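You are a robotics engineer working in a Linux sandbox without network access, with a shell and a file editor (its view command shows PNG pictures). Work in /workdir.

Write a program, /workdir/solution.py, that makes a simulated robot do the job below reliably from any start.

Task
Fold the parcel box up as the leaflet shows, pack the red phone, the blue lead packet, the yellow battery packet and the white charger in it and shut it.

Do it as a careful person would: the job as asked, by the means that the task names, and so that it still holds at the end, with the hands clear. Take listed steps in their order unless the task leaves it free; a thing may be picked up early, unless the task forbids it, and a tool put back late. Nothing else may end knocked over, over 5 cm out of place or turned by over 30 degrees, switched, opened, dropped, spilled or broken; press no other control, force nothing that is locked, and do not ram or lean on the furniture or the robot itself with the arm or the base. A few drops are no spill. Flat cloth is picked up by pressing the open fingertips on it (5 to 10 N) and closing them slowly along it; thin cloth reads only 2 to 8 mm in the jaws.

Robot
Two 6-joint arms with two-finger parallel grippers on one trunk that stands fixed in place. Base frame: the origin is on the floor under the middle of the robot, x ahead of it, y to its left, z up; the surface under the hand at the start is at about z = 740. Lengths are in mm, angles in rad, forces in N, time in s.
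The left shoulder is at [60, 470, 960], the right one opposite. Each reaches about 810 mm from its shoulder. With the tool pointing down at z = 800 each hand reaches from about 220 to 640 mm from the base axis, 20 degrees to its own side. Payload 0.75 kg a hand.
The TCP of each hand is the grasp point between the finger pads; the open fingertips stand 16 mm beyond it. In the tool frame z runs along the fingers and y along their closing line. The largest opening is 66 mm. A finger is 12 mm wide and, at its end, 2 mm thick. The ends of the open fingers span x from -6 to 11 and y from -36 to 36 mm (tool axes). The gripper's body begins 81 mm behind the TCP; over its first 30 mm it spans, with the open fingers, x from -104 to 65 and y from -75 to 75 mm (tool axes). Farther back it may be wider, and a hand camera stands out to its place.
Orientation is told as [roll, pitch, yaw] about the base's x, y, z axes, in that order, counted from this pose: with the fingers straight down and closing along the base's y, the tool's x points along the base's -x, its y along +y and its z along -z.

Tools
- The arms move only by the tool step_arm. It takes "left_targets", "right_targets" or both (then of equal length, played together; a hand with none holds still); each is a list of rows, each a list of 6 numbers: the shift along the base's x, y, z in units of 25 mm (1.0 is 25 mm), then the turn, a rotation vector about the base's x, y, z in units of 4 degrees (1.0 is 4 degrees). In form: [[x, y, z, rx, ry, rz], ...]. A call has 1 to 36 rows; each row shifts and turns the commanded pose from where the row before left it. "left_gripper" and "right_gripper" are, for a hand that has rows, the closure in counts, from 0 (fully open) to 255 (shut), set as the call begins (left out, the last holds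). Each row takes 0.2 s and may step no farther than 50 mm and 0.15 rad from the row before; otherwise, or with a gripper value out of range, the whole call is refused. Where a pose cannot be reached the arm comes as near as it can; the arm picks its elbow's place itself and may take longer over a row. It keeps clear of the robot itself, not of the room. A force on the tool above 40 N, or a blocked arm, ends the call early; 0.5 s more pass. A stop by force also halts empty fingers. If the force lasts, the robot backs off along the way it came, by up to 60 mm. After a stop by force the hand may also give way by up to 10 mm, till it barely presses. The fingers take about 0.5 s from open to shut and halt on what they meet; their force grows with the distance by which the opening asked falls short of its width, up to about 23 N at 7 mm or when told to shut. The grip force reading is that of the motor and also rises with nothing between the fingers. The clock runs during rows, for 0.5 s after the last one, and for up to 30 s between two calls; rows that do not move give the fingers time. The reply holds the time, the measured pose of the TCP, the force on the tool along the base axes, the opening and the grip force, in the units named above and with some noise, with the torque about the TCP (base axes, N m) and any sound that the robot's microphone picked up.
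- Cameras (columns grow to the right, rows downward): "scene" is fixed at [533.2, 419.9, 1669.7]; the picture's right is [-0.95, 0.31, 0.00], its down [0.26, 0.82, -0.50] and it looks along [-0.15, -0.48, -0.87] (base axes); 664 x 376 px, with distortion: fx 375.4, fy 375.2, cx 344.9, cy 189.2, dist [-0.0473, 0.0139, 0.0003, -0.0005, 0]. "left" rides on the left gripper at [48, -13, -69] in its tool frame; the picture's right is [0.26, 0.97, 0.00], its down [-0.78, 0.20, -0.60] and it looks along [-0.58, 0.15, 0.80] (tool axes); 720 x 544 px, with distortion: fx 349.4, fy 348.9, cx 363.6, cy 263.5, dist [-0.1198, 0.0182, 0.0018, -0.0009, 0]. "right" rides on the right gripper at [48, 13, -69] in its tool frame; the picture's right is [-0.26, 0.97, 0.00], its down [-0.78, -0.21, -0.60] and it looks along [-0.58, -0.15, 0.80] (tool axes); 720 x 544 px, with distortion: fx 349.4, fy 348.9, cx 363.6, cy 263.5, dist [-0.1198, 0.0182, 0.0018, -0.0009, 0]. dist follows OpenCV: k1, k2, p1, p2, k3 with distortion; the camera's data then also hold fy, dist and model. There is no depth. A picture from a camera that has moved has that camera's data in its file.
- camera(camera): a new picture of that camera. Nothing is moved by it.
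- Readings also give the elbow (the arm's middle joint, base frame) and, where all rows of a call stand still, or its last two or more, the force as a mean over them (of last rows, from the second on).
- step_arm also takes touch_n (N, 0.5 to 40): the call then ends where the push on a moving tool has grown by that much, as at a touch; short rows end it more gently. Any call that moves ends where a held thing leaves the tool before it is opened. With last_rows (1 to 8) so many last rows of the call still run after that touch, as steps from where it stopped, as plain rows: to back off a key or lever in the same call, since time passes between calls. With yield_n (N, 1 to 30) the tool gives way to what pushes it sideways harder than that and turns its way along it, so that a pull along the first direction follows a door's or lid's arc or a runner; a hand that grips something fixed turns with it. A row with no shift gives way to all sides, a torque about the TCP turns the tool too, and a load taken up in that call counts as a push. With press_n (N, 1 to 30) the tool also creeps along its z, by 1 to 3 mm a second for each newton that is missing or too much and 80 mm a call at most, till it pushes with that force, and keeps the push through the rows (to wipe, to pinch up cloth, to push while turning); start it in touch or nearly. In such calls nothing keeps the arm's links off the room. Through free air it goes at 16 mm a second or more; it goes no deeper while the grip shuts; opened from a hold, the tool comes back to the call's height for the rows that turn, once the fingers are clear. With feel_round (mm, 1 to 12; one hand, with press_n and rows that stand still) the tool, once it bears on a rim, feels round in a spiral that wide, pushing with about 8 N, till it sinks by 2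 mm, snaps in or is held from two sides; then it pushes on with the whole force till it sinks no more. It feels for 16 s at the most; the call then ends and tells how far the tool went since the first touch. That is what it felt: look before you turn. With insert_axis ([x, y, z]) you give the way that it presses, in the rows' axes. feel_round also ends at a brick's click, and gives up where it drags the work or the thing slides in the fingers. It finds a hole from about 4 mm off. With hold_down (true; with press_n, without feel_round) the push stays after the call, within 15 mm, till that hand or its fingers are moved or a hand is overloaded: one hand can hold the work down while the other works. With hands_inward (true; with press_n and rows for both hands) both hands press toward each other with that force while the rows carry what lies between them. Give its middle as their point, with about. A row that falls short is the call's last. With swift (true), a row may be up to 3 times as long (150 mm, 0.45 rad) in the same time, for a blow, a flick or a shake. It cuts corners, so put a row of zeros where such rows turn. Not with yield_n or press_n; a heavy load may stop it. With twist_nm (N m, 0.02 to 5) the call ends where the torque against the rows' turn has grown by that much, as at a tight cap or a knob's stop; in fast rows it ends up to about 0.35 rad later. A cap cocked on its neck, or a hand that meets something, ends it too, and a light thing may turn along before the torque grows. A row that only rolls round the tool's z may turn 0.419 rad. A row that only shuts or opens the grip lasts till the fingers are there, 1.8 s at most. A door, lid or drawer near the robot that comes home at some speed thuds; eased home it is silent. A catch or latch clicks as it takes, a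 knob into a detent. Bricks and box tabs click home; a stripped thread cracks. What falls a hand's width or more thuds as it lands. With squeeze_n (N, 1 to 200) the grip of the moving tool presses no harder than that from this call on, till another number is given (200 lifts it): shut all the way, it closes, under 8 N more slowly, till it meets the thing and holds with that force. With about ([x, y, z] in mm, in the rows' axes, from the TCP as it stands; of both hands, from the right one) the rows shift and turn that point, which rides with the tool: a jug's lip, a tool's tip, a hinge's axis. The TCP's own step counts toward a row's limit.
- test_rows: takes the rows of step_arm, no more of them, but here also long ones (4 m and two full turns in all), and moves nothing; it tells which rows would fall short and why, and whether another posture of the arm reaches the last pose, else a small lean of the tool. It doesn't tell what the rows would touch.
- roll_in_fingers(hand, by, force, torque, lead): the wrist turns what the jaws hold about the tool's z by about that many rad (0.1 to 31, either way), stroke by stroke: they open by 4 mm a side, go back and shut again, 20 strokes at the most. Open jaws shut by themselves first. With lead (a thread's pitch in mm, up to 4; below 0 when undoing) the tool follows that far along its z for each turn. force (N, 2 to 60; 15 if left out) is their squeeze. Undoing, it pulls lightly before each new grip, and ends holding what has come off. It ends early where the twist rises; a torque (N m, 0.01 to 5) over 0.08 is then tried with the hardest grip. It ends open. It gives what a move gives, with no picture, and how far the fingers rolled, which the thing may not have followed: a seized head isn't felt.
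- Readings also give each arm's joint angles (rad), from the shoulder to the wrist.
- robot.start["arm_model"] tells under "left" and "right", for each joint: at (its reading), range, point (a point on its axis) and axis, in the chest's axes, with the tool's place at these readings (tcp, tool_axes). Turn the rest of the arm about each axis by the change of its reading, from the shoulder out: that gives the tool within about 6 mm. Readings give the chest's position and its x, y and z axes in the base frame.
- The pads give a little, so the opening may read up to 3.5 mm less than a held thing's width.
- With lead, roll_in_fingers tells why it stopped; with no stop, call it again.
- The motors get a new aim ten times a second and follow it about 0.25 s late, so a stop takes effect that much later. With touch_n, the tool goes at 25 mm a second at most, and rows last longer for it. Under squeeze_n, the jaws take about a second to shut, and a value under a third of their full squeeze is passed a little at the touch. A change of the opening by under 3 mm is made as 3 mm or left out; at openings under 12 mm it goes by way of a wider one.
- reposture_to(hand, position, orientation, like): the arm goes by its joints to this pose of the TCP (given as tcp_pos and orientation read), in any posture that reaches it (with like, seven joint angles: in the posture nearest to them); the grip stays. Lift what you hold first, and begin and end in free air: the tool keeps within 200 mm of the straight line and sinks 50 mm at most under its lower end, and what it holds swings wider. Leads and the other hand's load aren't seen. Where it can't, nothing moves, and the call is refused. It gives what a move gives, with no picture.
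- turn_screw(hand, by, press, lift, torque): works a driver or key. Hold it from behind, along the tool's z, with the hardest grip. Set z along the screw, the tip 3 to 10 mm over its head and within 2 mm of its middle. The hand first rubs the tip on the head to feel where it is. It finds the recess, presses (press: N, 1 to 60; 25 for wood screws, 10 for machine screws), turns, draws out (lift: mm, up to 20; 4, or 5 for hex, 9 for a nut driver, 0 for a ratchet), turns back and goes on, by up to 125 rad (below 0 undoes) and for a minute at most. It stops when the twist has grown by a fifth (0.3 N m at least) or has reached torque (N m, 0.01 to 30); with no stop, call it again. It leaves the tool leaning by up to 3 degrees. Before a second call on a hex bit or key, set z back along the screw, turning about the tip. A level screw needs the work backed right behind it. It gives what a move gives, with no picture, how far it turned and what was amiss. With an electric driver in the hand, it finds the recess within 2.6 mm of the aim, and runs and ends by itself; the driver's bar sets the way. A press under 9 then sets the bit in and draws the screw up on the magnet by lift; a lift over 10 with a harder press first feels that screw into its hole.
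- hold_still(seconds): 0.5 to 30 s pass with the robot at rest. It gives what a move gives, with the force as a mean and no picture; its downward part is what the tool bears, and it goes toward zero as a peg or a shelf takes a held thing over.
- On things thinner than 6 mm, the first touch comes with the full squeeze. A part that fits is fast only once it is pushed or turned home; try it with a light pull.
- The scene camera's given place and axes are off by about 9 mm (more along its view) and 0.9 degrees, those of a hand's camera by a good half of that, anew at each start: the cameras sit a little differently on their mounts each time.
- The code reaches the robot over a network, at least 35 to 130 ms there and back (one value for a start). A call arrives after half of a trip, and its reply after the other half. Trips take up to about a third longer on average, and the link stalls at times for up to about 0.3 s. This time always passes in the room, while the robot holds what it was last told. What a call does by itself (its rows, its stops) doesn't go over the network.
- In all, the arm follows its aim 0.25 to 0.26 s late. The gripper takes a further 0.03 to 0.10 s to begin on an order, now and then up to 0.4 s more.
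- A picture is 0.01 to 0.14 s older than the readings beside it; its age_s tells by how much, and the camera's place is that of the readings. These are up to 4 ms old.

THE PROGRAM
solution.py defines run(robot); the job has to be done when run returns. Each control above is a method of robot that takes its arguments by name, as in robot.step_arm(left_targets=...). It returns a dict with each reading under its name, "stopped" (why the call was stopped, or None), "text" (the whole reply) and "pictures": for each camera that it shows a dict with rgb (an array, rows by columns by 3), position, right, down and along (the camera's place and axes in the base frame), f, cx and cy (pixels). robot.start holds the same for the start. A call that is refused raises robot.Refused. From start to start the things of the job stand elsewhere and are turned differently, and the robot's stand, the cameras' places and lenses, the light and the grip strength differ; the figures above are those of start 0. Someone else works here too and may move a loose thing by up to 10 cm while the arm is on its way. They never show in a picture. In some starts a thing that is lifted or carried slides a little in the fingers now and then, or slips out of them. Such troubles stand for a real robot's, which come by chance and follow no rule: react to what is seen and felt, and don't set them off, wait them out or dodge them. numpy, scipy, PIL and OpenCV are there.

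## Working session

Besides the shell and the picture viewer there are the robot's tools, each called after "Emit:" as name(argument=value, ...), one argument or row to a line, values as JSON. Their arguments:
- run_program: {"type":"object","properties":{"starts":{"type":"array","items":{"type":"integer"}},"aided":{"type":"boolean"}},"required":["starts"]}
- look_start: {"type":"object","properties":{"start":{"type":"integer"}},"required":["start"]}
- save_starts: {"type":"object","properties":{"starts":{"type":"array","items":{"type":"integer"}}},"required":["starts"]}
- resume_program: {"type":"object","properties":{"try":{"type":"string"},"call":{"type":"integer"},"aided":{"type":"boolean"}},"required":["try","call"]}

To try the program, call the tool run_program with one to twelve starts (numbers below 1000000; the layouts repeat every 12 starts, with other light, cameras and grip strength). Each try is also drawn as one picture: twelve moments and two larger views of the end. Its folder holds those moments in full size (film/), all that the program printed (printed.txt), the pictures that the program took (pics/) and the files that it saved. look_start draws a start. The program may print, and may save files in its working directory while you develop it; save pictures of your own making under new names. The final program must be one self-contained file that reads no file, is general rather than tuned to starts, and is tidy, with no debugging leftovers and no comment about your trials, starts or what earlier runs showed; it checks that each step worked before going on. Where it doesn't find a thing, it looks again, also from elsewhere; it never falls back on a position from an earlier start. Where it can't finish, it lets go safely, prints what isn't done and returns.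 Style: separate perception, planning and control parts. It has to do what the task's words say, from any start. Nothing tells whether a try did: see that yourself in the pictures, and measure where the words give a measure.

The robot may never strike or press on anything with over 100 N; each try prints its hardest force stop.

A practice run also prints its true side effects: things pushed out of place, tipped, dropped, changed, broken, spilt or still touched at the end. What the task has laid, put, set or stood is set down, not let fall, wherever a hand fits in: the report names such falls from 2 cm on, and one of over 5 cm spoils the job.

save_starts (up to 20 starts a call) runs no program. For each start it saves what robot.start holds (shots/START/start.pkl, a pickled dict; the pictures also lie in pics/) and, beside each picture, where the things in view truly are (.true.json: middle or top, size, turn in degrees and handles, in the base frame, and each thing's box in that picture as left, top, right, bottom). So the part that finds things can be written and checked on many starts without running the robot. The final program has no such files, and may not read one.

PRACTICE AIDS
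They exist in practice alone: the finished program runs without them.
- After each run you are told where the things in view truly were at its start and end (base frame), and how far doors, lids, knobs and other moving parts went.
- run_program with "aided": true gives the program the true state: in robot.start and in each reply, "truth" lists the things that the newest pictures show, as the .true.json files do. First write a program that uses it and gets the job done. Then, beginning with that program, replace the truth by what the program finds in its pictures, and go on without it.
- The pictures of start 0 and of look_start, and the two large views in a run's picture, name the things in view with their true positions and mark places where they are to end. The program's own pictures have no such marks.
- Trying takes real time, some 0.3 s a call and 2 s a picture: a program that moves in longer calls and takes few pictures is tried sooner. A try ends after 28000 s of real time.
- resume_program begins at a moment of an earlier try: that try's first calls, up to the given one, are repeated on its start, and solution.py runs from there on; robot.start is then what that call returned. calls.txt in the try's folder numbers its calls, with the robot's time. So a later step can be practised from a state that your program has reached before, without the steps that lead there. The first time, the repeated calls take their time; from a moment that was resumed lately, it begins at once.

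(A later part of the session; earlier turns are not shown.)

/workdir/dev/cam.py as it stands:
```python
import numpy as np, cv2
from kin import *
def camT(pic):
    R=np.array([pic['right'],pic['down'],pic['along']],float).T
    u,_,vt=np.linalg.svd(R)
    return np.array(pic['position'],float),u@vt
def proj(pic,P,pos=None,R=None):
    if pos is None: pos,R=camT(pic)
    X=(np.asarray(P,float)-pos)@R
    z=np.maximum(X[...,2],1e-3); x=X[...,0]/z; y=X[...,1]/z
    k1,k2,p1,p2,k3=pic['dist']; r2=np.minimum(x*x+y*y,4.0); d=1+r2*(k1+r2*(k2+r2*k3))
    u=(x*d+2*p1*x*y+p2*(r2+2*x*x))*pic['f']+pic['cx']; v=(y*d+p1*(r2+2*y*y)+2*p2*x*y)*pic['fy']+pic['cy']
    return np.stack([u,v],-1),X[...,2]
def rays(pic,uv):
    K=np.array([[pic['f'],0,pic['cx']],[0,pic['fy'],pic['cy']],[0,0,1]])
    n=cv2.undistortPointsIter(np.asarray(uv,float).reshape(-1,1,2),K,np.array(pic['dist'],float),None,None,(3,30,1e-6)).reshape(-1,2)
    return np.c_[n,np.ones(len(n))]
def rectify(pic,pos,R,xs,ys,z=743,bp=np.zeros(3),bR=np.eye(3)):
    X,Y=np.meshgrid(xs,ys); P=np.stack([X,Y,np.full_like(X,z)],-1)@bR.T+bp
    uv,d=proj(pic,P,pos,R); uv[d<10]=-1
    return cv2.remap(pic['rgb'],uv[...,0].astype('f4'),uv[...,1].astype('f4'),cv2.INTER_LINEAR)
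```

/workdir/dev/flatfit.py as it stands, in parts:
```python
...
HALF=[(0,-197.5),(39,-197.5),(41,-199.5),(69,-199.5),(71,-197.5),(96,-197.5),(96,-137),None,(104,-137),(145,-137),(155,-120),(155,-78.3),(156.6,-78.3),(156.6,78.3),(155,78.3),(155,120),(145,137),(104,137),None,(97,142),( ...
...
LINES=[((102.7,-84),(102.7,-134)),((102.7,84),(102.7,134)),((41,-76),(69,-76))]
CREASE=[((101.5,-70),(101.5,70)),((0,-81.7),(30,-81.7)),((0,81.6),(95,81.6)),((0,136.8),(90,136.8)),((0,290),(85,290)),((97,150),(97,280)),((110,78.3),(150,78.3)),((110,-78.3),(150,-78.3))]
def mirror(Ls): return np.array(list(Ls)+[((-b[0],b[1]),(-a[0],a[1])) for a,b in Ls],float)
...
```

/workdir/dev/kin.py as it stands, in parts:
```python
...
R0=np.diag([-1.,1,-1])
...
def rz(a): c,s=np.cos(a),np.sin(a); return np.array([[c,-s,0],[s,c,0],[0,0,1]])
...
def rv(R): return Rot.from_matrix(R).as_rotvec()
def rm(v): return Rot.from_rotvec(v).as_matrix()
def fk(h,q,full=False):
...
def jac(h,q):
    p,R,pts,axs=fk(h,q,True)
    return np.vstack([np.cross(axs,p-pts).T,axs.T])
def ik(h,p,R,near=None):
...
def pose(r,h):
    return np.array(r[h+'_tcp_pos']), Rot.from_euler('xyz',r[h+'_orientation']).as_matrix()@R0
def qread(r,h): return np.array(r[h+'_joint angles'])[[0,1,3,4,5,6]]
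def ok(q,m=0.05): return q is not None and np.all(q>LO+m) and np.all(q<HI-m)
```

View /workdir/w/a.png

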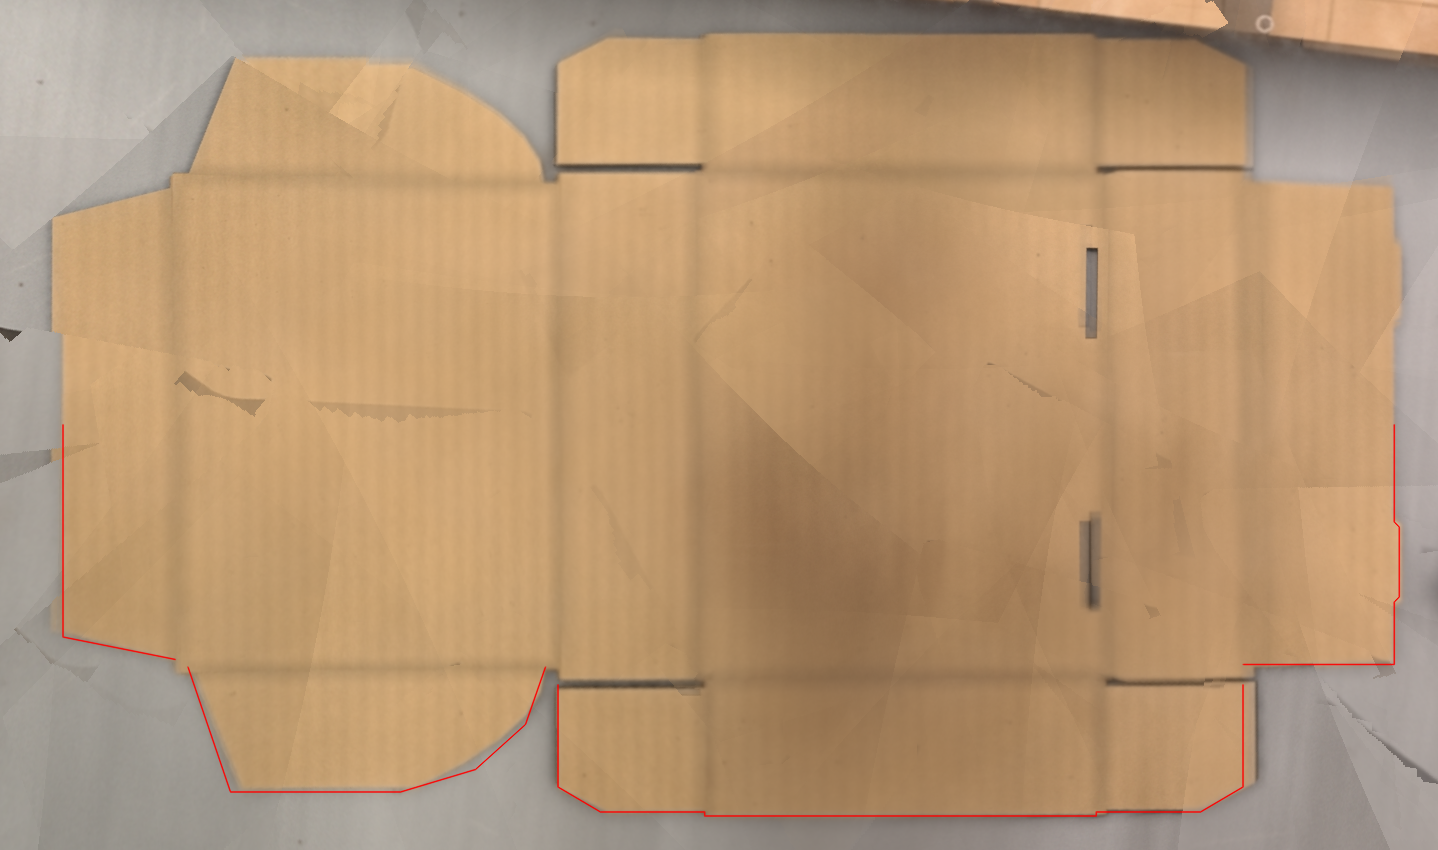

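```bash
cd /workdir; python3 - <<'EOF'
import re
s=open('dev/flatfit.py').read()
s=re.sub(r"HALF=.*\n","HALF=[(0,-196.5),(39,-196.5),(41,-199.3),(69,-199.3),(71,-196.5),(96.5,-196.5),(96.5,-137),None,(104,-137.3),(143,-137.3),(154.7,-117.5),(154.7,-78.3),(156.6,-78.3),(156.6,78.3),(154.7,78.3),(154.7,117.5),(143,137.3),(104,137.3),None,(98,143),(108,144.5),(118,149.5),(128,160),(138,177),(146,197),(146,266),(98,283),None,(94,291),(82,339),(0,339)]\n",s)
s=re.sub(r"LINES=.*\n","LINES=[((102.2,-84),(102.2,-134)),((103.7,84),(103.7,134)),((41,-76),(69,-76))]\n",s)
s=s.replace("((97,150),(97,280))","((98,150),(98,280))").replace("(0,290),(85,290)","(0,290.5),(85,290.5)")
open('dev/flatfit.py','w').write(s)
EOF
python3 w/t1.py >/dev/null; python3 w/t1.py | tail -42
```

```text
44 107 151 [-1.7   0.06 13.51] [-3.74  0.74  0.76]
48 147 186 [ 8.24  1.97 11.37] [ 4.63 -0.71  1.72]
52 155 208 [2.39 0.89 9.24] [-1.59  1.8   3.95]
56 141 154 [ 9.62 -5.61  7.18] [ 0.86 -1.05  5.62]
60 188 250 [12.   -5.52 10.03] [ 1.24 -0.43  5.65]
[0.77 0.72 0.77 0.83 0.83 0.71 0.75 0.84 0.67 0.73 0.91 0.79 0.73 0.83 0.79 0.69 0.82 0.86 0.83 0.68 0.82 0.76 0.7  0.79 0.86 0.77 0.69 0.84 0.87 0.85 0.72 0.82 0.69 0.83 0.8  0.71 0.74 0.77 0.74
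 0.93 0.72 0.81 0.8  0.6  0.71 0.75 0.78 0.77 0.79 0.8  0.79 0.74 0.75 0.75 0.74 0.75 0.92 0.71 0.76 0.75 0.75 0.77 0.78 0.76]
[   0.  -196.5   39.  -196.5] -0.44 -0.37
[  39.  -196.5   41.  -199.3] None None
[  41.  -199.3   69.  -199.3] -0.35 -0.21
[  69.  -199.3   71.  -196.5] None None
[  71.  -196.5   96.5 -196.5] -0.32 -0.4
[  96.5 -196.5   96.5 -137. ] 0.2 0.24
[ 104.  -137.3  143.  -137.3] 0.49 0.49
[ 143.  -137.3  154.7 -117.5] 0.5 0.36
[ 154.7 -117.5  154.7  -78.3] -0.29 -0.5
[154.7 -78.3 156.6 -78.3] None None
[156.6 -78.3 156.6  78.3] -0.06 -0.05
[156.6  78.3 154.7  78.3] None None
[154.7  78.3 154.7 117.5] 0.23 0.38
[154.7 117.5 143.  137.3] 1.03 1.23
[143.  137.3 104.  137.3] 0.05 0.16
[ 98.  143.  108.  144.5] 0.25 0.38
[108.  144.5 118.  149.5] -1.24 -0.98
[118.  149.5 128.  160. ] -2.1 -1.81
[128. 160. 138. 177.] -1.9 -1.53
[138. 177. 146. 197.] -0.85 -0.41
[146. 197. 146. 266.] -0.72 -0.37
[146. 266.  98. 283.] 0.77 0.33
[ 94. 291.  82. 339.] -0.41 -0.05
[ 82. 339.   0. 339.] 0.15 -0.06
((102.2, -84), (102.2, -134)) -1.61 -2.13
((103.7, 84), (103.7, 134)) 0.22 1.04
((41, -76), (69, -76)) 0.19 0.2
((101.5, -70), (101.5, 70)) -0.15 -0.36
((0, -81.7), (30, -81.7)) 0.14 -0.16
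((0, 81.6), (95, 81.6)) 0.54 0.62
((0, 136.8), (90, 136.8)) 0.4 0.19
((0, 290.5), (85, 290.5)) -0.28 -0.2
((98, 150), (98, 280)) 0.06 -0.57
((110, 78.3), (150, 78.3)) 0.55 1.34
((110, -78.3), (150, -78.3)) 0.28 -0.57
```

View /workdir/w/a.png

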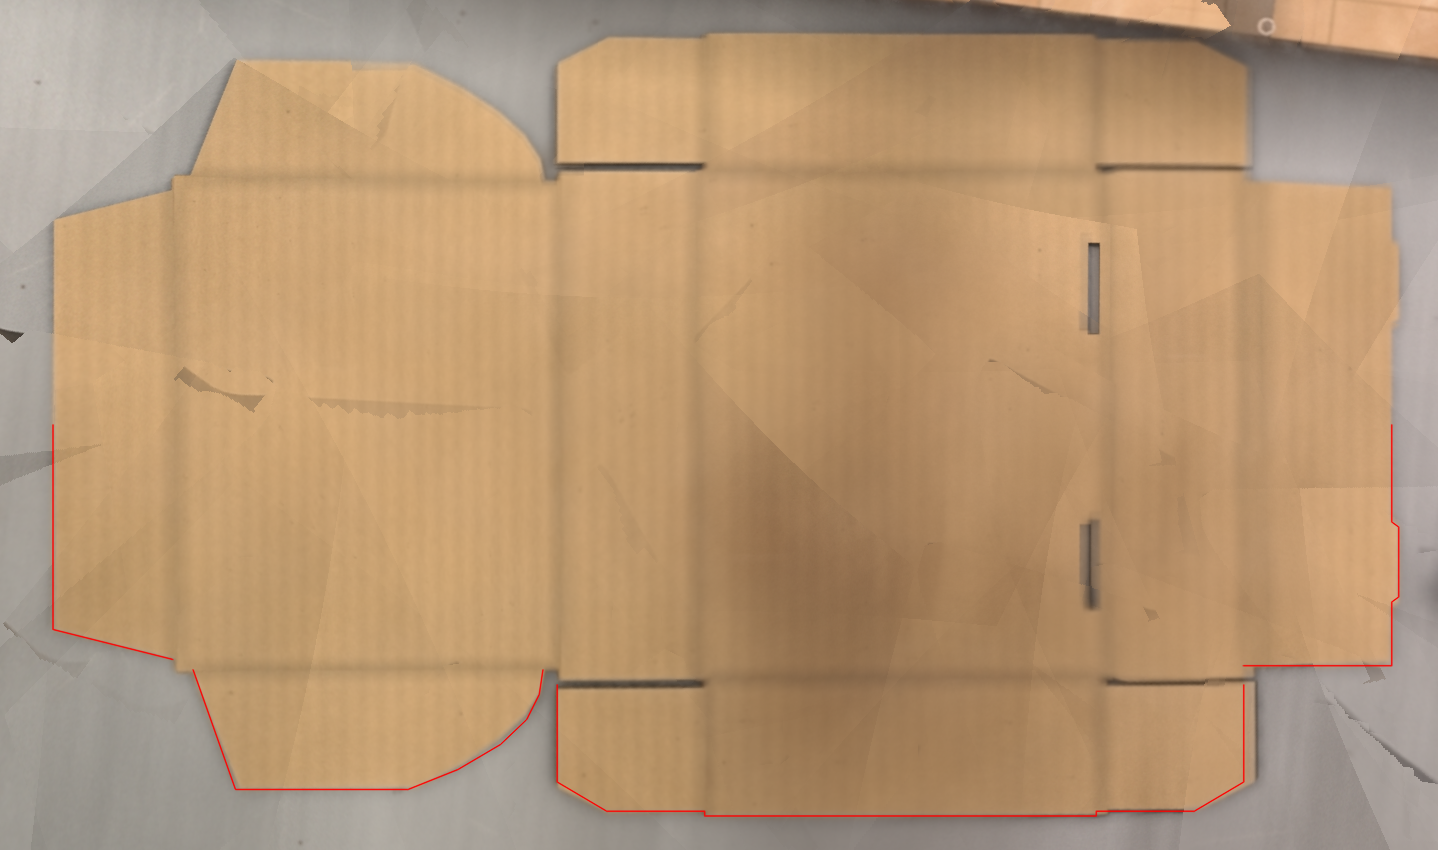

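```bash
cd /workdir; python3 - <<'EOF'
import re
s=open('dev/flatfit.py').read()
s=re.sub(r"HALF=.*\n","HALF=[(0,-196.2),(39,-196.2),(41,-199),(69,-199),(71,-196.2),(96.7,-196.2),(96.7,-137),None,(105,-137.5),(144,-137.5),(154.7,-118),(154.7,-78.3),(156.6,-78.3),(156.6,78.3),(154.7,78.3),(154.7,118),(144,137.5),(105,137.5),None,(98,143),(108,144.5),(117,150.5),(126.5,161),(136.5,177.5),(145.5,197),(145.5,266.5),(98,283.5),None,(94,291),(82,339),(0,339)]\n",s)
s=re.sub(r"LINES=.*\n","LINES=[((103.9,-84),(103.9,-134)),((103.9,84),(103.9,134)),((41,-76.2),(69,-76.2))]\n",s)
open('dev/flatfit.py','w').write(s)
EOF
python3 w/t1.py >/dev/null; cat > w/t2.py <<'EOF'
import sys; sys.path.insert(0,'dev')
from cam import *
import pickle
from scipy.optimize import least_squares
np.set_printoptions(precision=1,suppress=True,linewidth=200)
L=[e for e in pickle.load(open('runs/005_start7/log.pkl','rb')) if e['pic']]
fits=pickle.load(open('w/fits.pkl','rb'))
bp=np.array([374,-13,740.]); bR=Rz(-173)
def grav(h,q):
    p,R,pts,axs=fk(h,q,True)
    m=[(1,(pts[1]+pts[2])/2,.8),(2,(pts[2]+pts[3])/2,.35),(3,(pts[3]+pts[4])/2,.4),(4,(pts[4]+pts[5])/2,.15),(5,p+R@[-10,0,-105],.65)]
    return np.array([sum(axs[j]@np.cross(c-pts[j],[0,0,-9.81e-3*w]) for k,c,w in m if k>=j) for j in range(6)])
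for h in ('right','left'):
    D=[]
    for e,f in zip(L,fits):
        if e['h']!=h: continue
        p,R=pose(e['r'],h); q=ik(h,p,R,qread(e['r'],h)); cp,cR=camT(e['pic'])
        C=f[2]['cov']*4+np.diag([.3**2]*3+[.001**2]*3)
        D.append(dict(q=q,mp=R.T@(cp-p),mR=R.T@cR,tp=f[0],tR=f[1],W=np.linalg.cholesky(np.linalg.inv(C)).T,g=grav(h,q),s=np.sign(e['q1']-e['q0'])))
    print(h,np.mean([d['mp'] for d in D],0),np.std([d['mp'] for d in D],0))
    def res(x,use,raw=False):
        out=[]
        for d in D:
            q=d['q']+x[0:6]+use[0]*x[6:12]*d['g']+use[1]*x[12:18]*np.tanh(d['g']/.05)+use[2]*x[18:24]*d['s']+use[3]*x[33:39]*np.sin(d['q'])+use[3]*x[39:45]*np.cos(d['q'])
            p,R=fk(h,q); cp=p+R@(d['mp']+x[24:27]); cR=R@rm(x[27:30])@d['mR']
            B=rz(x[32])@bR; cp=B.T@(cp-bp-[x[30],x[31],0]); cR=B.T@cR
            e=np.r_[cp-d['tp'],rv(cR@d['tR'].T)]
            if raw:
                tip=d['mR'].T@(np.array([0,0,16])-d['mp']); out.append(np.r_[B@(cp+cR@tip-d['tp']-d['tR']@tip),np.degrees(B@e[3:])])
            else: out.append(d['W']@e)
        if raw: return np.array(out)
        return np.r_[np.ravel(out),x/np.array([.1]*6+[.1]*18+[5]*3+[.03]*3+[.5,.5,.005]+[.1]*12)]
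    for use in ((0,0,0,0),(1,0,0,0),(1,1,0,0),(1,0,1,0),(1,1,1,0),(1,1,1,1)):
        s=least_squares(res,np.zeros(45),args=(use,),loss='soft_l1',x_scale=[.01]*24+[1]*3+[.01]*3+[1,1,.01]+[.01]*12,max_nfev=30)
        x=s.x; print(use,round(s.cost),'mad',1.48*np.median(np.abs(res(x,use,True)),0),'\n  off',x[:6]*1e3,'cmp',x[6:12]*1e3,'bl',x[12:18]*1e3,'dir',x[18:24]*1e3,'mnt',x[24:27],x[27:30]*1e3,x[33:]*1e3 if use[3] else '')
    print('raw',np.mean(res(0*x,use,True),0),np.std(res(0*x,use,True),0))
EOF
python3 w/t2.py
```

```text
right [ 47.9  12.9 -69.6] [0.3 0.3 0.3]
(0, 0, 0, 0) 85 mad [1.1 0.8 0.7 0.2 0.2 0.1] 
  off [ -7.3  -0.7  -4.3  68.5 -27.2 -70.8] cmp [ 0. -0. -0.  0. -0. -0.] bl [ 0. -0.  0. -0. -0.  0.] dir [ 0. -0.  0.  0. -0. -0.] mnt [ 3.   0.1 -6.9] [-6.6 -2.1 -6.4] 
(1, 0, 0, 0) 80 mad [0.8 0.7 0.7 0.2 0.2 0.1] 
  off [ -7.8  -0.3  -3.   68.6 -27.5 -71.3] cmp [  0.   -0.   -0.2   1.1  -6.2 -35.2] bl [-0. -0. -0.  0. -0. -0.] dir [-0.  0.  0.  0. -0.  0.] mnt [ 3.2  0.2 -7.1] [-6.5 -2.8 -5.5] 
(1, 1, 0, 0) 80 mad [0.8 0.7 0.7 0.2 0.2 0.1] 
  off [ -7.8  -0.3  -1.3  68.6 -27.6 -71.3] cmp [ 0.  -0.  -0.2 -1.3 -7.1 -9.9] bl [ 0.  -0.3 -1.3  0.5  0.2 -1.8] dir [ 0. -0.  0.  0. -0. -0.] mnt [ 3.1  0.2 -7.1] [-6.6 -2.8 -5.4] 
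(1, 0, 1, 0) 77 mad [0.8 0.7 0.6 0.2 0.2 0.1] 
  off [ -8.   -0.4   0.5  68.6 -27.9 -70.4] cmp [ -0.   -0.1  -0.9   0.3  -5.9 -41.4] bl [-0. -0. -0.  0. -0.  0.] dir [ 0.  -0.2 -0.6 -0.2 -0.1  0.5] mnt [ 3.1  0.2 -7.2] [-6.7 -2.7 -6.1] 
(1, 1, 1, 0) 77 mad [0.8 0.7 0.6 0.2 0.2 0.1] 
  off [ -8.1  -0.3   0.5  68.6 -28.1 -70.7] cmp [  0.   -0.1  -1.   -2.   -4.3 -14. ] bl [-0.  -0.3  0.5  0.5 -0.3 -1.8] dir [ 0.  -0.2 -0.7 -0.2 -0.1  0.5] mnt [ 3.2  0.2 -7.2] [-6.7 -2.7 -5.7] 
(1, 1, 1, 1) 70 mad [0.7 0.6 0.7 0.2 0.1 0.1] 
  off [-13.9 -15.    9.8  69.2 -23.2 -71.8] cmp [ -0.    5.7  -6.1 -11.    1.7 -10.9] bl [  0.  -15.    9.8   0.4  -0.3   0.6] dir [ 0.1 -0.4 -0.8 -0.3 -0.2  0.1] mnt [ 3.2  0.4 -6.8] [-6.6 -2.5 -4.5] [  4.5 -27.3  -2.6  -6.4  -2.4   1.1   3.1   1.8  -1.2  -0.3  -2.8   1. ]
raw [ 3.  -1.7 -8.3 -3.8 -1.3 -1.7] [5.6 4.2 3.6 1.1 2.3 1.1]
left [ 47.2 -12.8 -69.8] [0.3 0.6 0.3]
(0, 0, 0, 0) 110 mad [0.5 1.4 0.6 0.2 0.1 0.2] 
  off [ 18.7   4.7  -0.2 -70.3  12.6 -15.2] cmp [-0. -0.  0.  0. -0. -0.] bl [-0.  0. -0.  0.  0. -0.] dir [ 0. -0.  0. -0.  0. -0.] mnt [-4.   6.   6.3] [ 1.9 -1.8 -4. ] 
(1, 0, 0, 0) 101 mad [0.7 1.4 0.7 0.2 0.1 0.2] 
  off [ 20.5  19.6  -8.7 -70.9  13.8 -16.2] cmp [  0.   -1.   -0.1  -5.6  -0.4 -71.1] bl [-0. -0. -0. -0.  0.  0.] dir [ 0.  0. -0. -0. -0.  0.] mnt [-4.3  6.   5.1] [ 2.1 -0.8 -4.6] 
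(1, 1, 0, 0) 101 mad [0.6 1.5 0.7 0.2 0.1 0.2] 
  off [ 20.4   9.5  -4.4 -70.9  13.5 -16.5] cmp [  0.   -0.9   0.1  -8.2   1.8 -11.8] bl [-0.   9.5 -4.4  0.6 -0.4 -3.4] dir [ 0.  0.  0. -0. -0. -0.] mnt [-4.2  6.   5.2] [ 2.1 -0.8 -4.9] 
(1, 0, 1, 0) 99 mad [0.6 1.4 0.7 0.2 0.1 0.2] 
  off [ 20.6  19.4  -9.7 -71.1  13.5 -15.7] cmp [  0.   -0.9   0.1  -6.7  -0.8 -65.7] bl [0. 0. 0. 0. 0. 0.] dir [-0.4 -0.4 -0.3 -0.1 -0.3 -0.2] mnt [-4.3  6.   5. ] [ 2.2 -0.6 -4.4] 
(1, 1, 1, 0) 98 mad [0.6 1.5 0.7 0.2 0.1 0.2] 
  off [ 20.6   9.4  -4.9 -71.1  13.3 -16. ] cmp [ -0.   -0.9   0.4  -8.6   1.4 -10.3] bl [ 0.   9.4 -4.9  0.5 -0.5 -3.3] dir [-0.3 -0.4 -0.3 -0.1 -0.3 -0.2] mnt [-4.3  6.   5.1] [ 2.2 -0.6 -4.7] 
(1, 1, 1, 1) 96 mad [0.6 1.5 0.5 0.2 0.1 0.2] 
  off [ 24.4  11.5  -7.3 -78.1  21.5 -16. ] cmp [ -0.   -0.3   2.1  -8.5  -8.4 -11.3] bl [ 0.  11.5 -7.3  1.1  0.3 -2.5] dir [-0.3 -0.6 -0.5 -0.2 -0.2 -0.4] mnt [-4.3  5.9  5.2] [ 2.4 -0.3 -5. ] [-3.2 -6.4 -0.6  3.5 -8.6  0.6 -2.6 -6.3 -1.3  7.3 -1.9 -1. ]
raw [-3.  -1.1 11.1 -2.8  2.4  3.4] [4.3 5.7 3.9 0.3 0.6 1. ]
```

```bash
cd /workdir
python3 - <<'EOF'
import sys; sys.path.insert(0,'dev')
from kin import *
import pickle
from scipy.optimize import least_squares
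np.set_printoptions(precision=1,suppress=True,linewidth=200)
exec(open('w/t2.py').read().split('def grav')[1].split('for h in')[0].join(['def grav','']))
L=pickle.load(open('runs/005_start7/log.pkl','rb'))
for h in ('right','left'):
    S=[e for e in L if e['h']==h]
    G=[grav(h,e['q1']) for e in S]; print(np.mean(G,0),np.std(G,0))
    def res(x,u):
        out=[]
        for e,g in zip(S,G):
            r=e['r']; p,R=pose(r,h); qi=ik(h,p,R,qread(r,h))
            qc=ik(h,e['cmd'][0]+x[:3],e['cmd'][1]@rm(x[3:6]),qi)
            dq=e['q1']-e['q0']
            out.append((qi-qc+(x[6:12]+u[2]*x[24:30]*np.abs(g))*np.sign(dq)-u[0]*x[12:18]-u[1]*x[18:24]*g)*(np.abs(dq)>.06))
        return np.r_[np.ravel(out),x[6:]*.01]
    for u in ((1,0,0),(0,1,0),(0,1,1),(1,1,1)):
        s=least_squares(res,np.zeros(30),x_scale=[1]*3+[.003]*27,args=(u,)); x=s.x
        print(h,u,x[:3],x[3:6]*1e3,'d',x[6:12]*1e3,'b',x[12:18]*1e3,'bg',x[18:24]*1e3,'dg',x[24:]*1e3,'res',1e3*np.std(s.fun[:-24].reshape(-1,6),0))
for s in range(12):
    d=pickle.load(open(f'shots/{s}/start.pkl','rb'))
    print(s,[(1e3*(qread(d,h)[1]+qread(d,h)[2]+qread(d,h)[4]-np.pi)).round() for h in ('left','right')],end=' ')
EOF
```

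```text
[ 0.   6.9  3.4 -0.  -0.   0. ] [0.  1.4 0.3 0.2 0.1 0. ]
right (1, 0, 0) [-0.2  1.1 13.6] [-23.  -13.7  -3.2] d [ 3.2 15.6 10.6  4.9  4.7  5. ] b [-1.1 23.   4.8 -1.1 -1.2  0. ] bg [0. 0. 0. 0. 0. 0.] dg [0. 0. 0. 0. 0. 0.] res [1.2 3.7 3.4 2.5 3.7 3. ]
right (0, 1, 0) [ 0.1  1.  13.2] [-22.6 -13.8  -2.6] d [ 3.3 19.1 10.4  3.4  3.6  5.2] b [ 0. -0.  0. -0. -0. -0.] bg [-0.   3.3  1.3 14.1 17.  22.1] dg [0. 0. 0. 0. 0. 0.] res [1.1 2.4 3.5 1.9 3.2 2.9]
right (0, 1, 1) [ 0.3  1.  13. ] [-22.4 -13.8  -2.4] d [ 3.2 12.4 -5.5  3.5  3.   5.9] b [ 0. -0. -0.  0. -0. -0.] bg [ 0.   3.3  1.4 14.8 12.  11.3] dg [ -0.    1.    4.8  -1.2   9.5 -54.8] res [1.1 2.2 3.4 1.9 3.2 2.8]
right (1, 1, 1) [ 0.1  1.2 12.8] [-22.4 -13.9  -2.8] d [ 3.1 11.1 10.1  3.6  2.9  6.1] b [-0.9  3.5 25.  -0.5  1.  -0. ] bg [-0.   2.9 -6.1 14.8 12.2 29.4] dg [ -0.    1.1   0.4  -0.7  10.1 -62. ] res [1.1 2.2 3.1 1.9 3.1 2.8]
[ 0.   7.7  3.5 -0.1  0.1  0. ] [0.  1.2 0.2 0.1 0.1 0. ]
left (1, 0, 0) [-0.4 -1.2  5.4] [  6.7 -14.3   1.8] d [ 3.3 21.8  9.7  5.   7.1  5.3] b [-2.7 24.8  8.4 -0.2 -1.5 -0. ] bg [0. 0. 0. 0. 0. 0.] dg [0. 0. 0. 0. 0. 0.] res [1.2 4.8 4.9 3.9 4.2 4.5]
left (0, 1, 0) [-0.  -0.5  4.8] [  6.4 -14.2   0.1] d [ 3.5 23.5  8.6  5.   5.3  5.7] b [ 0.  0. -0. -0. -0. -0.] bg [  0.    3.3   1.5   8.5  11.9 133.1] dg [0. 0. 0. 0. 0. 0.] res [1.3 3.2 4.9 3.6 3.9 4.2]
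left (0, 1, 1) [ 0.  -0.4  4.9] [  6.4 -14.2  -0. ] d [ 3.5 12.8 21.4  4.8  4.9  6.4] b [ 0. -0. -0. -0. -0. -0.] bg [ -0.    3.4   1.5   8.2   4.1 133.3] dg [ -0.    1.4  -3.6   1.4   9.4 -50.5] res [1.3 2.9 4.9 3.6 3.9 4.1]
left (1, 1, 1) [-0.2 -0.8  5.7] [  6.6 -14.3   1.6] d [ 3.4  7.6 22.5  4.2  4.9  6. ] b [-1.9  7.8 -9.1  0.7 -3.1  0. ] bg [ -0.    2.6   4.7   8.3  10.5 107.7] dg [  0.    2.   -3.8   2.4   6.5 -39.6] res [1.2 2.9 4.9 3.6 3.9 4. ]
0 [np.float64(11.0), np.float64(13.0)] 1 [np.float64(10.0), np.float64(16.0)] 2 [np.float64(12.0), np.float64(15.0)] 3 [np.float64(11.0), np.float64(15.0)] 4 [np.float64(11.0), np.float64(14.0)] 5 [np.float64(10.0), np.float64(14.0)] 6 [np.float64(8.0), np.float64(13.0)] 7 [np.float64(9.0), np.float64(15.0)] 8 [np.float64(12.0), np.float64(13.0)] 9 [np.float64(12.0), np.float64(14.0)] 10 [np.float64(12.0), np.float64(13.0)] 11 [np.float64(12.0), np.float64(16.0)] 
```

```bash
cd /workdir; cat > dev/ctl.py <<'EOF'
import numpy as np, pickle, os
from kin import *
from cam import *
np.set_printoptions(precision=1,suppress=True,linewidth=200)
TIP=16.
def grav(h,q):
    p,R,pts,axs=fk(h,q,True)
    m=[(1,(pts[1]+pts[2])/2,.8),(2,(pts[2]+pts[3])/2,.35),(3,(pts[3]+pts[4])/2,.4),(4,(pts[4]+pts[5])/2,.15),(5,p+R@[-10,0,-105],.65)]
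    return np.array([sum(axs[j]@np.cross(c-pts[j],[0,0,-9.81e-3*w]) for k,c,w in m if k>=j) for j in range(6)])
BG=np.array([0,3.3,1.45,12,13,0])*1e-3
class Arm:
    def __init__(s,h,r):
        s.h=h; s.off=np.zeros(6); s.mnt=np.zeros(6)
        s.read(r); s.qd=s.q.copy(); s.dirn=np.zeros(6)
        s.x=np.r_[np.zeros(6),np.array([3.3,21,10,4.3,4.5,5.4])*1e-3]
        s.P=np.diag(np.r_[[5.]*3,[.015]*3,np.array([1,4,3,1.5,2,1.5])*1e-3]**2)
        s.cmd=fk(h,s.q-BG*grav(h,s.q))
    def read(s,r):
        p,R=pose(r,s.h); q0=qread(r,s.h); q=ik(s.h,p,R,q0)
        s.q=q0 if q is None or np.abs(q-q0).max()>.01 else q
        s.width=r[s.h+'_gripper_width']; s.force=np.array(r[s.h+'_ft_force'])
    def tip(s,q=None):
        p,R=fk(s.h,(s.q if q is None else q)+s.off); return p+TIP*R[:,2],R
    def goal(s): return s.tip(s.qd)
    def solve(s,p,R,near=None):
        q=ik(s.h,np.asarray(p,float)-TIP*R[:,2],R,(s.qd if near is None else near)+s.off)
        return None if q is None else q-s.off
    def rows(s,qs):
        out=[]
        for q in qs:
            s.dirn=np.clip(s.dirn+(q-s.qd)/0.003,-1,1); s.qd=q
            p,R=fk(s.h,q-BG*grav(s.h,q)+s.x[6:]*s.dirn)
            p=p-s.x[:3]; R=R@rm(-s.x[3:6])
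            d=p-s.cmd[0]; w=rv(R@s.cmd[1].T); k=max(np.linalg.norm(d)/49,np.linalg.norm(w)/.147,1); d/=k; w/=k
            s.cmd=(s.cmd[0]+d,rm(w)@s.cmd[1])
            out.append([float(v) for v in np.r_[d/25,np.degrees(w)/4]])
        return out
    def learn(s):
        pc,Rc=s.cmd[0]+s.x[:3],s.cmd[1]@rm(s.x[3:6]); qc=ik(s.h,pc,Rc,s.q)
        if qc is None: return
        e=s.q-(qc+BG*grav(s.h,s.q)-s.x[6:]*s.dirn)
        Ji=np.linalg.inv(jac(s.h,qc)); H=np.c_[Ji[:,:3],Ji[:,3:]@Rc,-np.diag(s.dirn)]
        N=np.diag((np.array([1.3,3,4,3,3.5,3.5])*1e-3)**2+(s.x[6:]*(1-np.abs(s.dirn)))**2)
        K=s.P@H.T@np.linalg.inv(H@s.P@H.T+N); s.x=s.x+K@e; s.P=s.P-K@H@s.P
def lerp(a,b,n):
    w=rv(b[1]@a[1].T)
    return [(a[0]+(np.asarray(b[0])-a[0])*i/n,rm(w*i/n)@a[1]) for i in range(1,n+1)]
class Rig:
    def __init__(s,robot,resume=None):
        s.robot=robot; s.n=0; s.snap={}; s.pics=[]; s.st={}
        s.arm={h:Arm(h,robot.start) for h in('left','right')}
        s.r=robot.start
        if resume:
            s.snap={k:v for k,v in pickle.load(open(f'/workdir/runs/{resume[0]}/snap.pkl','rb')).items() if k<=resume[1]}
            s.n=resume[1]; s.arm,s.st=pickle.loads(s.snap[s.n])
    def done(s):
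        s.n+=1; s.snap[s.n]=pickle.dumps((s.arm,s.st))
    def save(s):
        pickle.dump(s.snap,open('snap.pkl','wb')); pickle.dump(s.pics,open('pics.pkl','wb'))
    def play(s,qs,grip={},free=(),**kw):
        n=max(len(v) for v in qs.values())
        qs={h:list(v)+[v[-1]]*(n-len(v)) for h,v in qs.items()}
        for i in range(0,n,36):
            a={h+'_targets':s.arm[h].rows(v[i:i+36]) for h,v in qs.items()}
            a.update({h+'_gripper':int(g) for h,g in grip.items()})
            s.r=r=s.robot.step_arm(**a,**kw)
            for h in s.arm: s.arm[h].read(r)
            if i+36>=n and not r['stopped']:
                for h in free: s.arm[h].learn()
            s.done()
            extra=[l for l in r['text'].split('\n') if not l.startswith(('left','right','chest','time','truth'))]
            if r['stopped'] or extra: print('  #%d'%s.n,r['stopped'],extra)
            if r['stopped']: break
        return r
    def qpath(s,h,poses,step=8,turn=4):
        a=s.arm[h]; cur=a.goal(); q=a.qd; out=[]
        for b in poses:
            b=(np.asarray(b[0],float),b[1])
            n=int(np.ceil(max(np.linalg.norm(b[0]-cur[0])/step,np.degrees(np.linalg.norm(rv(b[1]@cur[1].T)))/turn,1e-3)))
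            for p,R in lerp(cur,b,n):
                q=a.solve(p,R,q)
                if not ok(q,.02): raise RuntimeError(f'unreachable {h} {p} {q}')
                out.append(q)
            cur=b
        return out
    def line(s,h,poses,step=8,turn=4,grip=None,free=False,**kw):
        return s.play({h:s.qpath(h,poses,step,turn)},{} if grip is None else {h:grip},[h] if free else [],**kw)
    def jpath(s,h,p,R):
        a=s.arm[h]; q=a.solve(p,R)
        if not ok(q,.02): raise RuntimeError(f'unreachable {h} {p} {q}')
        p0,Ra=a.goal()
        n=int(max(np.abs(q-a.qd).max()/.1,np.linalg.norm(p-p0)/28,np.linalg.norm(rv(R@Ra.T))/.095))+1
        return [a.qd+(q-a.qd)*i/n for i in range(1,n+1)]
    def go(s,h,p,R,grip=None):
        return s.play({h:s.jpath(h,np.array(p,float),R)},{} if grip is None else {h:grip},[h])
    def look(s,c,tag=''):
        r=s.robot.camera(camera=c); s.done(); pic=r['pictures'][c]
        s.truth={t['name'].replace('parcel box ',''):t for t in r.get('truth',[])}
        s.pics.append(dict(c=c,pic=pic,tag=f'{s.n} {tag}',q={h:a.q.copy() for h,a in s.arm.items()},tip={h:a.tip() for h,a in s.arm.items()},width={h:a.width for h,a in s.arm.items()},truth=s.truth))
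        return pic
    def say(s,tag,h,truth=True):
        a=s.arm[h]; p,R=a.tip(); g=a.goal()
        t={x['name'].replace('parcel box ',''):x for x in s.r.get('truth',[])}
        b=t.get('parcel box',{})
        print(f'#{s.n}',tag,h[0],p,'err',p-g[0],'F',a.force,'w',a.width,*((b.get('centre'),b.get('yaw'),b.get('tilt'),{k:v['now'] for k,v in t.items() if abs(v.get('now',0))>.5}) if truth else ()))
def tool(az,tilt,spin=0):
    """fingers lean by tilt from straight down toward azimuth az; spin 0: camera on the trailing (lower) side, closing line level"""
    return Rz(az)@Ry(-tilt)@Rz(spin)@R0
def cal7(g):
    g.arm['right'].off=np.array([-7.3,-.7,-4.3,68.5,-27.2,-70.8])*1e-3; g.arm['right'].mnt=np.array([3,.1,-6.9,-.0066,-.0021,-.0064])
    g.arm['left'].off=np.array([18.7,4.7,-.2,-70.3,12.6,-15.2])*1e-3; g.arm['left'].mnt=np.array([-4,6,6.3,.0019,-.0018,-.004])
EOF
cat > dev/sheet.py <<'EOF'
import sys,pickle,cv2,numpy as np,glob
run=sorted(glob.glob('/workdir/runs/%s*'%sys.argv[1]))[-1] if sys.argv[1]!='last' else sorted(glob.glob('/workdir/runs/*'))[-1]
P=pickle.load(open(run+'/pics.pkl','rb')); cols=int(sys.argv[2]) if len(sys.argv)>2 else 3
if len(sys.argv)>3: P=[P[int(i)] for i in sys.argv[3].split(',')] if ',' in sys.argv[3] else P[slice(*[int(x) if x else None for x in sys.argv[3].split(':')])]
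W=1440//cols; H=W*544//720; ims=[]
for e in P:
    im=e['pic']['rgb'][:,:,::-1]
    if e['c']!='scene': im=im[::-1,::-1]
    k=min(W/im.shape[1],H/im.shape[0]); im=cv2.resize(im,None,fx=k,fy=k,interpolation=cv2.INTER_AREA); o=np.zeros((H,W,3),'u1'); o[:im.shape[0],:im.shape[1]]=im[:H,:W]
    cv2.putText(o,e['c'][0]+e['tag'],(3,15),0,.55,(0,255,255),1,cv2.LINE_AA); ims.append(o)
while len(ims)%cols: ims.append(np.zeros((H,W,3),'u1'))
cv2.imwrite('/workdir/w/a.png',np.vstack([np.hstack(ims[i:i+cols]) for i in range(0,len(ims),cols)]))
EOF
cat > solution.py <<'EOF'
import sys; sys.path.insert(0,'/workdir/dev')
from ctl import *
def run(robot):
    g=Rig(robot); cal7(g)
    try:
        g.go('right',[400,-100,900],tool(40,0)); g.say('a','right',0)
        g.go('left',[380,70,900],tool(-80,45)); g.say('a','left',0)
        for sp in (-90,-45,0,45,90):
            g.go('right',[400,-100,900],tool(0,0,sp+10)); g.say('a','right',0)
            g.look('left',str(sp))
        g.line('right',[g.arm['right'].goal()],grip=255); g.look('left')
        g.go('right',[400,-100,900],tool(0,0,-80)); g.look('left'); g.look('right')
        g.go('right',[350,-300,950],tool(0,0,0))
        g.go('left',[360,215,800],tool(-80,30)); g.say('a','left',0)
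        g.line('left',[([360,215,765],tool(-80,30))],free=True); g.say('a','left',0); g.look('left')
    finally: g.save()
EOF
```

```text
(no output)
```

Emit:
run_program(
  starts=[7],
  aided=true,
)

```text
start 7: the program ran to its end; ended at 40 s after 21 calls; force stops 0; side effects: px lead is still touched; picture: runs/006_start7/film.png
truly, at the start (base frame, mm): parcel box middle [374.0, -13.0, 741.0], turned -173.0 degrees; red phone middle [289.0, 369.0, 748.0], turned -99.0 degrees; parcel box inside top [375.0, -14.0, 743.0], turned -173.0 degrees; blue lead packet middle [414.0, 263.0, 750.0], turned 144.0 degrees; yellow battery packet middle [570.0, 366.0, 748.0], turned 21.0 degrees; white charger middle [302.0, 276.0, 752.0], turned 53.0 degrees; parcel box right side middle [246.0, -28.0, 741.0], turned to 0.0 degrees (shut 90.0, open 0.0); parcel box right front ear middle [233.0, 79.0, 741.0], turned to -0.0 degrees (shut 90.0, open 0.0); parcel box front wall middle [361.0, 96.0, 741.0], turned to -0.0 degrees (shut 90.0, open 0.0); parcel box wall top middle [358.0, 127.0, 741.0], turned to -0.0 degrees (shut 90.0, open 0.0); parcel box right back ear middle [259.0, -135.0, 741.0], turned to 0.0 degrees (shut 90.0, open 0.0); parcel box inner wall middle [354.0, 157.0, 741.0], turned to -0.0 degrees (shut 90.0, open 0.0); parcel box back wall middle [387.0, -121.0, 741.0], turned to -0.0 degrees (shut 90.0, open 0.0); parcel box left side middle [503.0, 3.0, 741.0], turned to 0.0 degrees (shut 90.0, open 0.0); parcel box left front ear middle [490.0, 110.0, 741.0], turned to -0.0 degrees (shut 90.0, open 0.0); parcel box right lid wing middle [283.0, -242.0, 741.0], turned to 0.0 degrees (shut 90.0, open 0.0)
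truly, at the end (base frame, mm): parcel box middle [374.0, -13.0, 741.0], turned -173.0 degrees; red phone middle [289.0, 369.0, 748.0], turned -99.0 degrees; parcel box inside top [375.0, -14.0, 743.0], turned -173.0 degrees; blue lead packet middle [414.0, 263.0, 750.0], turned 144.0 degrees; white charger middle [302.0, 276.0, 752.0], turned 53.0 degrees; parcel box inner wall middle [354.0, 157.0, 741.0], turned to -0.0 degrees (shut 90.0, open 0.0); parcel box wall top middle [358.0, 127.0, 741.0], turned to -0.0 degrees (shut 90.0, open 0.0); parcel box front wall middle [361.0, 96.0, 741.0], turned to -0.0 degrees (shut 90.0, open 0.0); parcel box left front ear middle [490.0, 110.0, 741.0], turned to -0.0 degrees (shut 90.0, open 0.0); parcel box right front ear middle [233.0, 79.0, 741.0], turned to -0.0 degrees (shut 90.0, open 0.0); parcel box lid flap middle [412.0, -323.0, 741.0], turned to 0.0 degrees (shut 90.0, open 0.0); parcel box right lid wing middle [283.0, -242.0, 741.0], turned to 0.0 degrees (shut 90.0, open 0.0); parcel box lid middle [400.0, -224.0, 741.0], turned to 0.0 degrees (shut 90.0, open 0.0); parcel box left side middle [503.0, 3.0, 741.0], turned to 0.0 degrees (shut 90.0, open 0.0); parcel box right side middle [246.0, -28.0, 741.0], turned to 0.0 degrees (shut 90.0, open 0.0); parcel box back wall middle [387.0, -121.0, 741.0], turned to -0.0 degrees (shut 90.0, open 0.0)
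truly, parts that move: parcel box right side turns from 90 (shut) to 0 (open) degrees: 0 at the start, 0 to 0 on the way, 0 at the end; parcel box right front ear turns from 90 (shut) to 0 (open) degrees: -0 at the start, -0 to -0 on the way, -0 at the end; parcel box front wall turns from 90 (shut) to 0 (open) degrees: -0 at the start, -0 to -0 on the way, -0 at the end; parcel box wall top turns from 90 (shut) to 0 (open) degrees: -0 at the start, -0 to -0 on the way, -0 at the end; parcel box right back ear turns from 90 (shut) to 0 (open) degrees: 0 at the start, 0 to 0 on the way, 0 at the end; parcel box inner wall turns from 90 (shut) to 0 (open) degrees: -0 at the start, -0 to -0 on the way, -0 at the end; parcel box back wall turns from 90 (shut) to 0 (open) degrees: -0 at the start, -0 to -0 on the way, -0 at the end; parcel box left side turns from 90 (shut) to 0 (open) degrees: 0 at the start, 0 to 0 on the way, 0 at the end
#1 a r [ 399.9 -100.7  897.1] err [-0.1 -0.7 -2.9] F [ 8.2 10.   0.7] w 66.0
#2 a l [377.1  71.3 896.3] err [-2.9  1.3 -3.7] F [-0.5  1.2  3.1] w 66.0
#3 a r [ 401.5 -102.1  900.2] err [ 1.5 -2.1  0.2] F [ 3.5  3.1 -1.1] w 66.0
#5 a r [ 400.5 -102.4  900.8] err [ 0.5 -2.4  0.8] F [ 1.7  1.4 -1.2] w 66.0
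#7 a r [ 401.  -101.5  901.3] err [ 1.  -1.5  1.3] F [7.4 7.5 0.3] w 66.0
#9 a r [ 400.4 -101.4  902.7] err [ 0.4 -1.4  2.7] F [ 2.2  0.4 -2.2] w 66.0
#11 a r [ 400.  -100.9  903.2] err [-0.  -0.9  3.2] F [-0.8 -1.1 -1.7] w 66.0
#19 a l [359.9 215.5 794.6] err [-0.1  0.5 -5.4] F [ 4.  -2.1 -1.4] w 66.0
#20 a l [358.3 215.9 765. ] err [-1.7  0.9  0. ] F [ 1.1 -0.4  2.5] w 66.0
```

```bash
cd /workdir; python3 dev/sheet.py last 3
```

```text
(no output)
```

View /workdir/w/a.png

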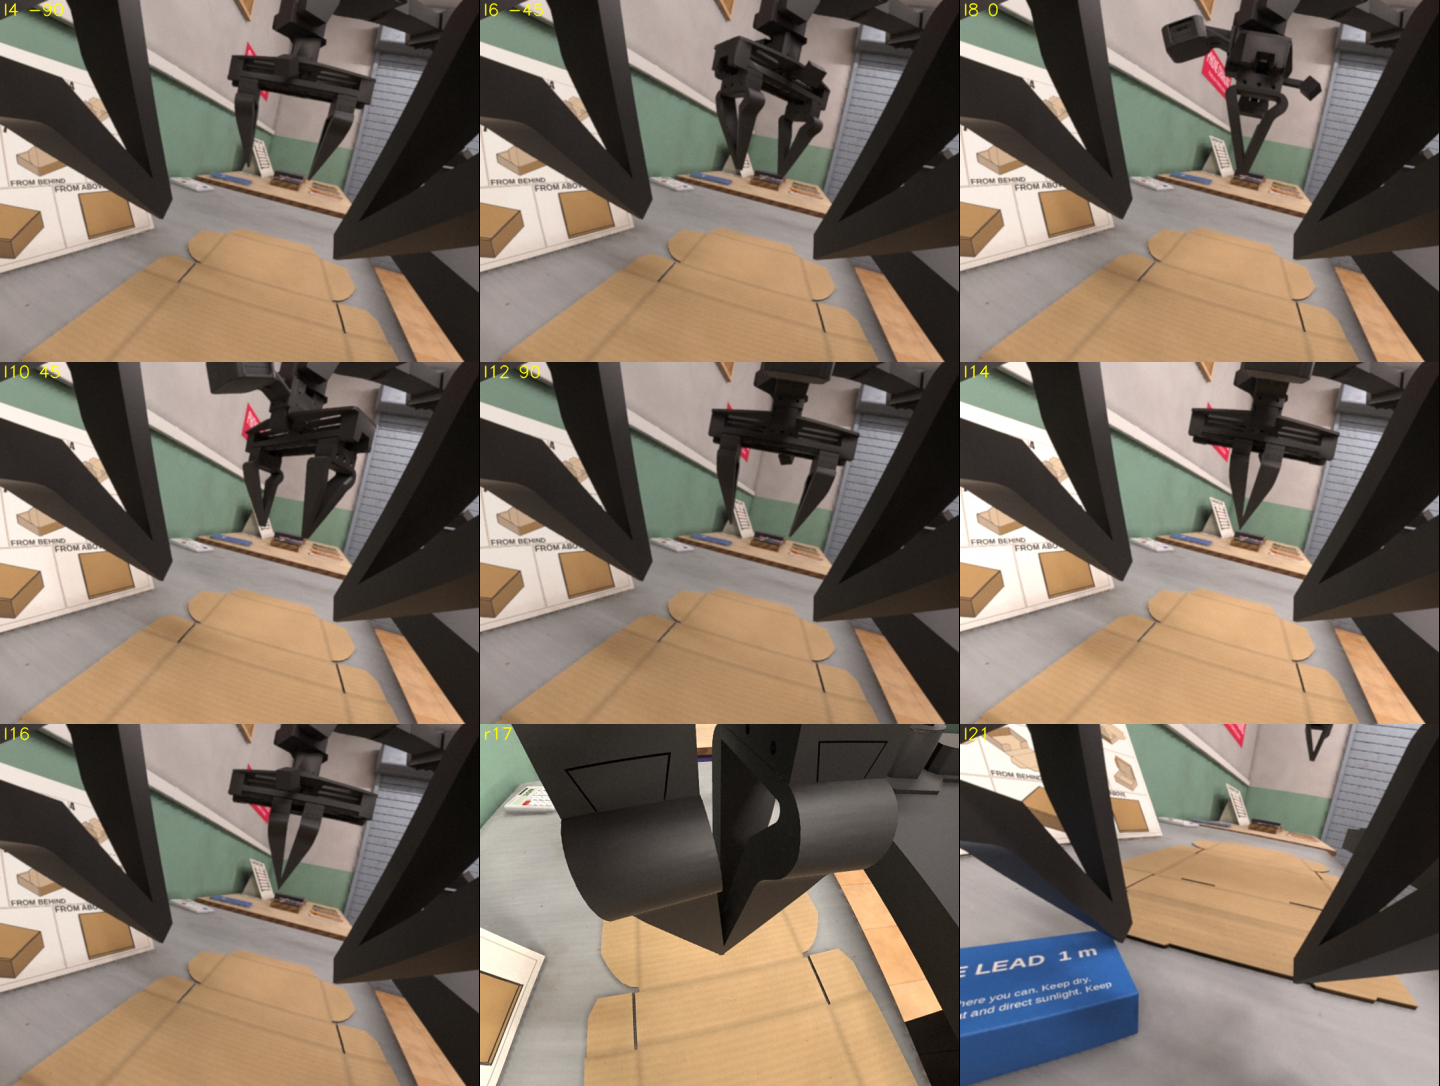

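```bash
cd /workdir; cat >> dev/ctl.py <<'EOF'
CAMP={'right':np.array([47.9,12.9,-69.6]),'left':np.array([47.2,-12.8,-69.8])}
def truecam(e,mnt,off):
    h=e['c']; p,R=fk(h,e['q'][h]); cp,cR=camT(e['pic']); mp=R.T@(cp-p); mR=R.T@cR
    p,R=fk(h,e['q'][h]+off)
    return p+R@(mp+mnt[:3]),R@rm(mnt[3:])@mR
EOF
python3 - <<'EOF'
import sys; sys.path.insert(0,'dev')
from ctl import *
P=pickle.load(open('runs/006_start7/pics.pkl','rb'))
off=np.array([18.7,4.7,-.2,-70.3,12.6,-15.2])*1e-3; mnt=np.array([-4,6,6.3,.0019,-.0018,-.004])
out=[]
for i,ax,o in ((2,0,None),(5,1,0),(4,1,0)):
    e=P[i]; cp,cR=truecam(e,mnt,off); tp,R=e['tip']['right']
    us=np.arange(-120,120,.5) if ax==0 else np.arange(-120,120,.5); vs=np.arange(-260,20,.5)
    U,V=np.meshgrid(us,vs); X=np.zeros(U.shape+(3,)); X[...,ax]=U; X[...,2]=V
    if ax==0: X[...,1]=20*np.sign((R.T@(cp-tp))[1])
    print(R.T@(cp-tp))
    uv,d=proj(e['pic'],X@R.T+tp,cp,cR)
    im=cv2.remap(e['pic']['rgb'],uv[...,0].astype('f4'),uv[...,1].astype('f4'),cv2.INTER_CUBIC)[:,:,::-1]
    im=(255*(im/255.)**.55).astype('u1')
    for k in range(-120,120,20): im[::4,int((k+120)*2)]=(0,0,255) if k==0 else (255,100,0)
    for k in range(-260,20,20): im[int((k+260)*2),::4]=(0,0,255) if k in(0,-100,-200) else (255,100,0)
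    out.append(im)
cv2.imwrite('w/a.png',np.hstack(out))
EOF
```

```text
[ -0.8 259.8 -19. ]
[-259.5   -2.3  -15.1]
[-259.4   -2.7  -15.5]
```

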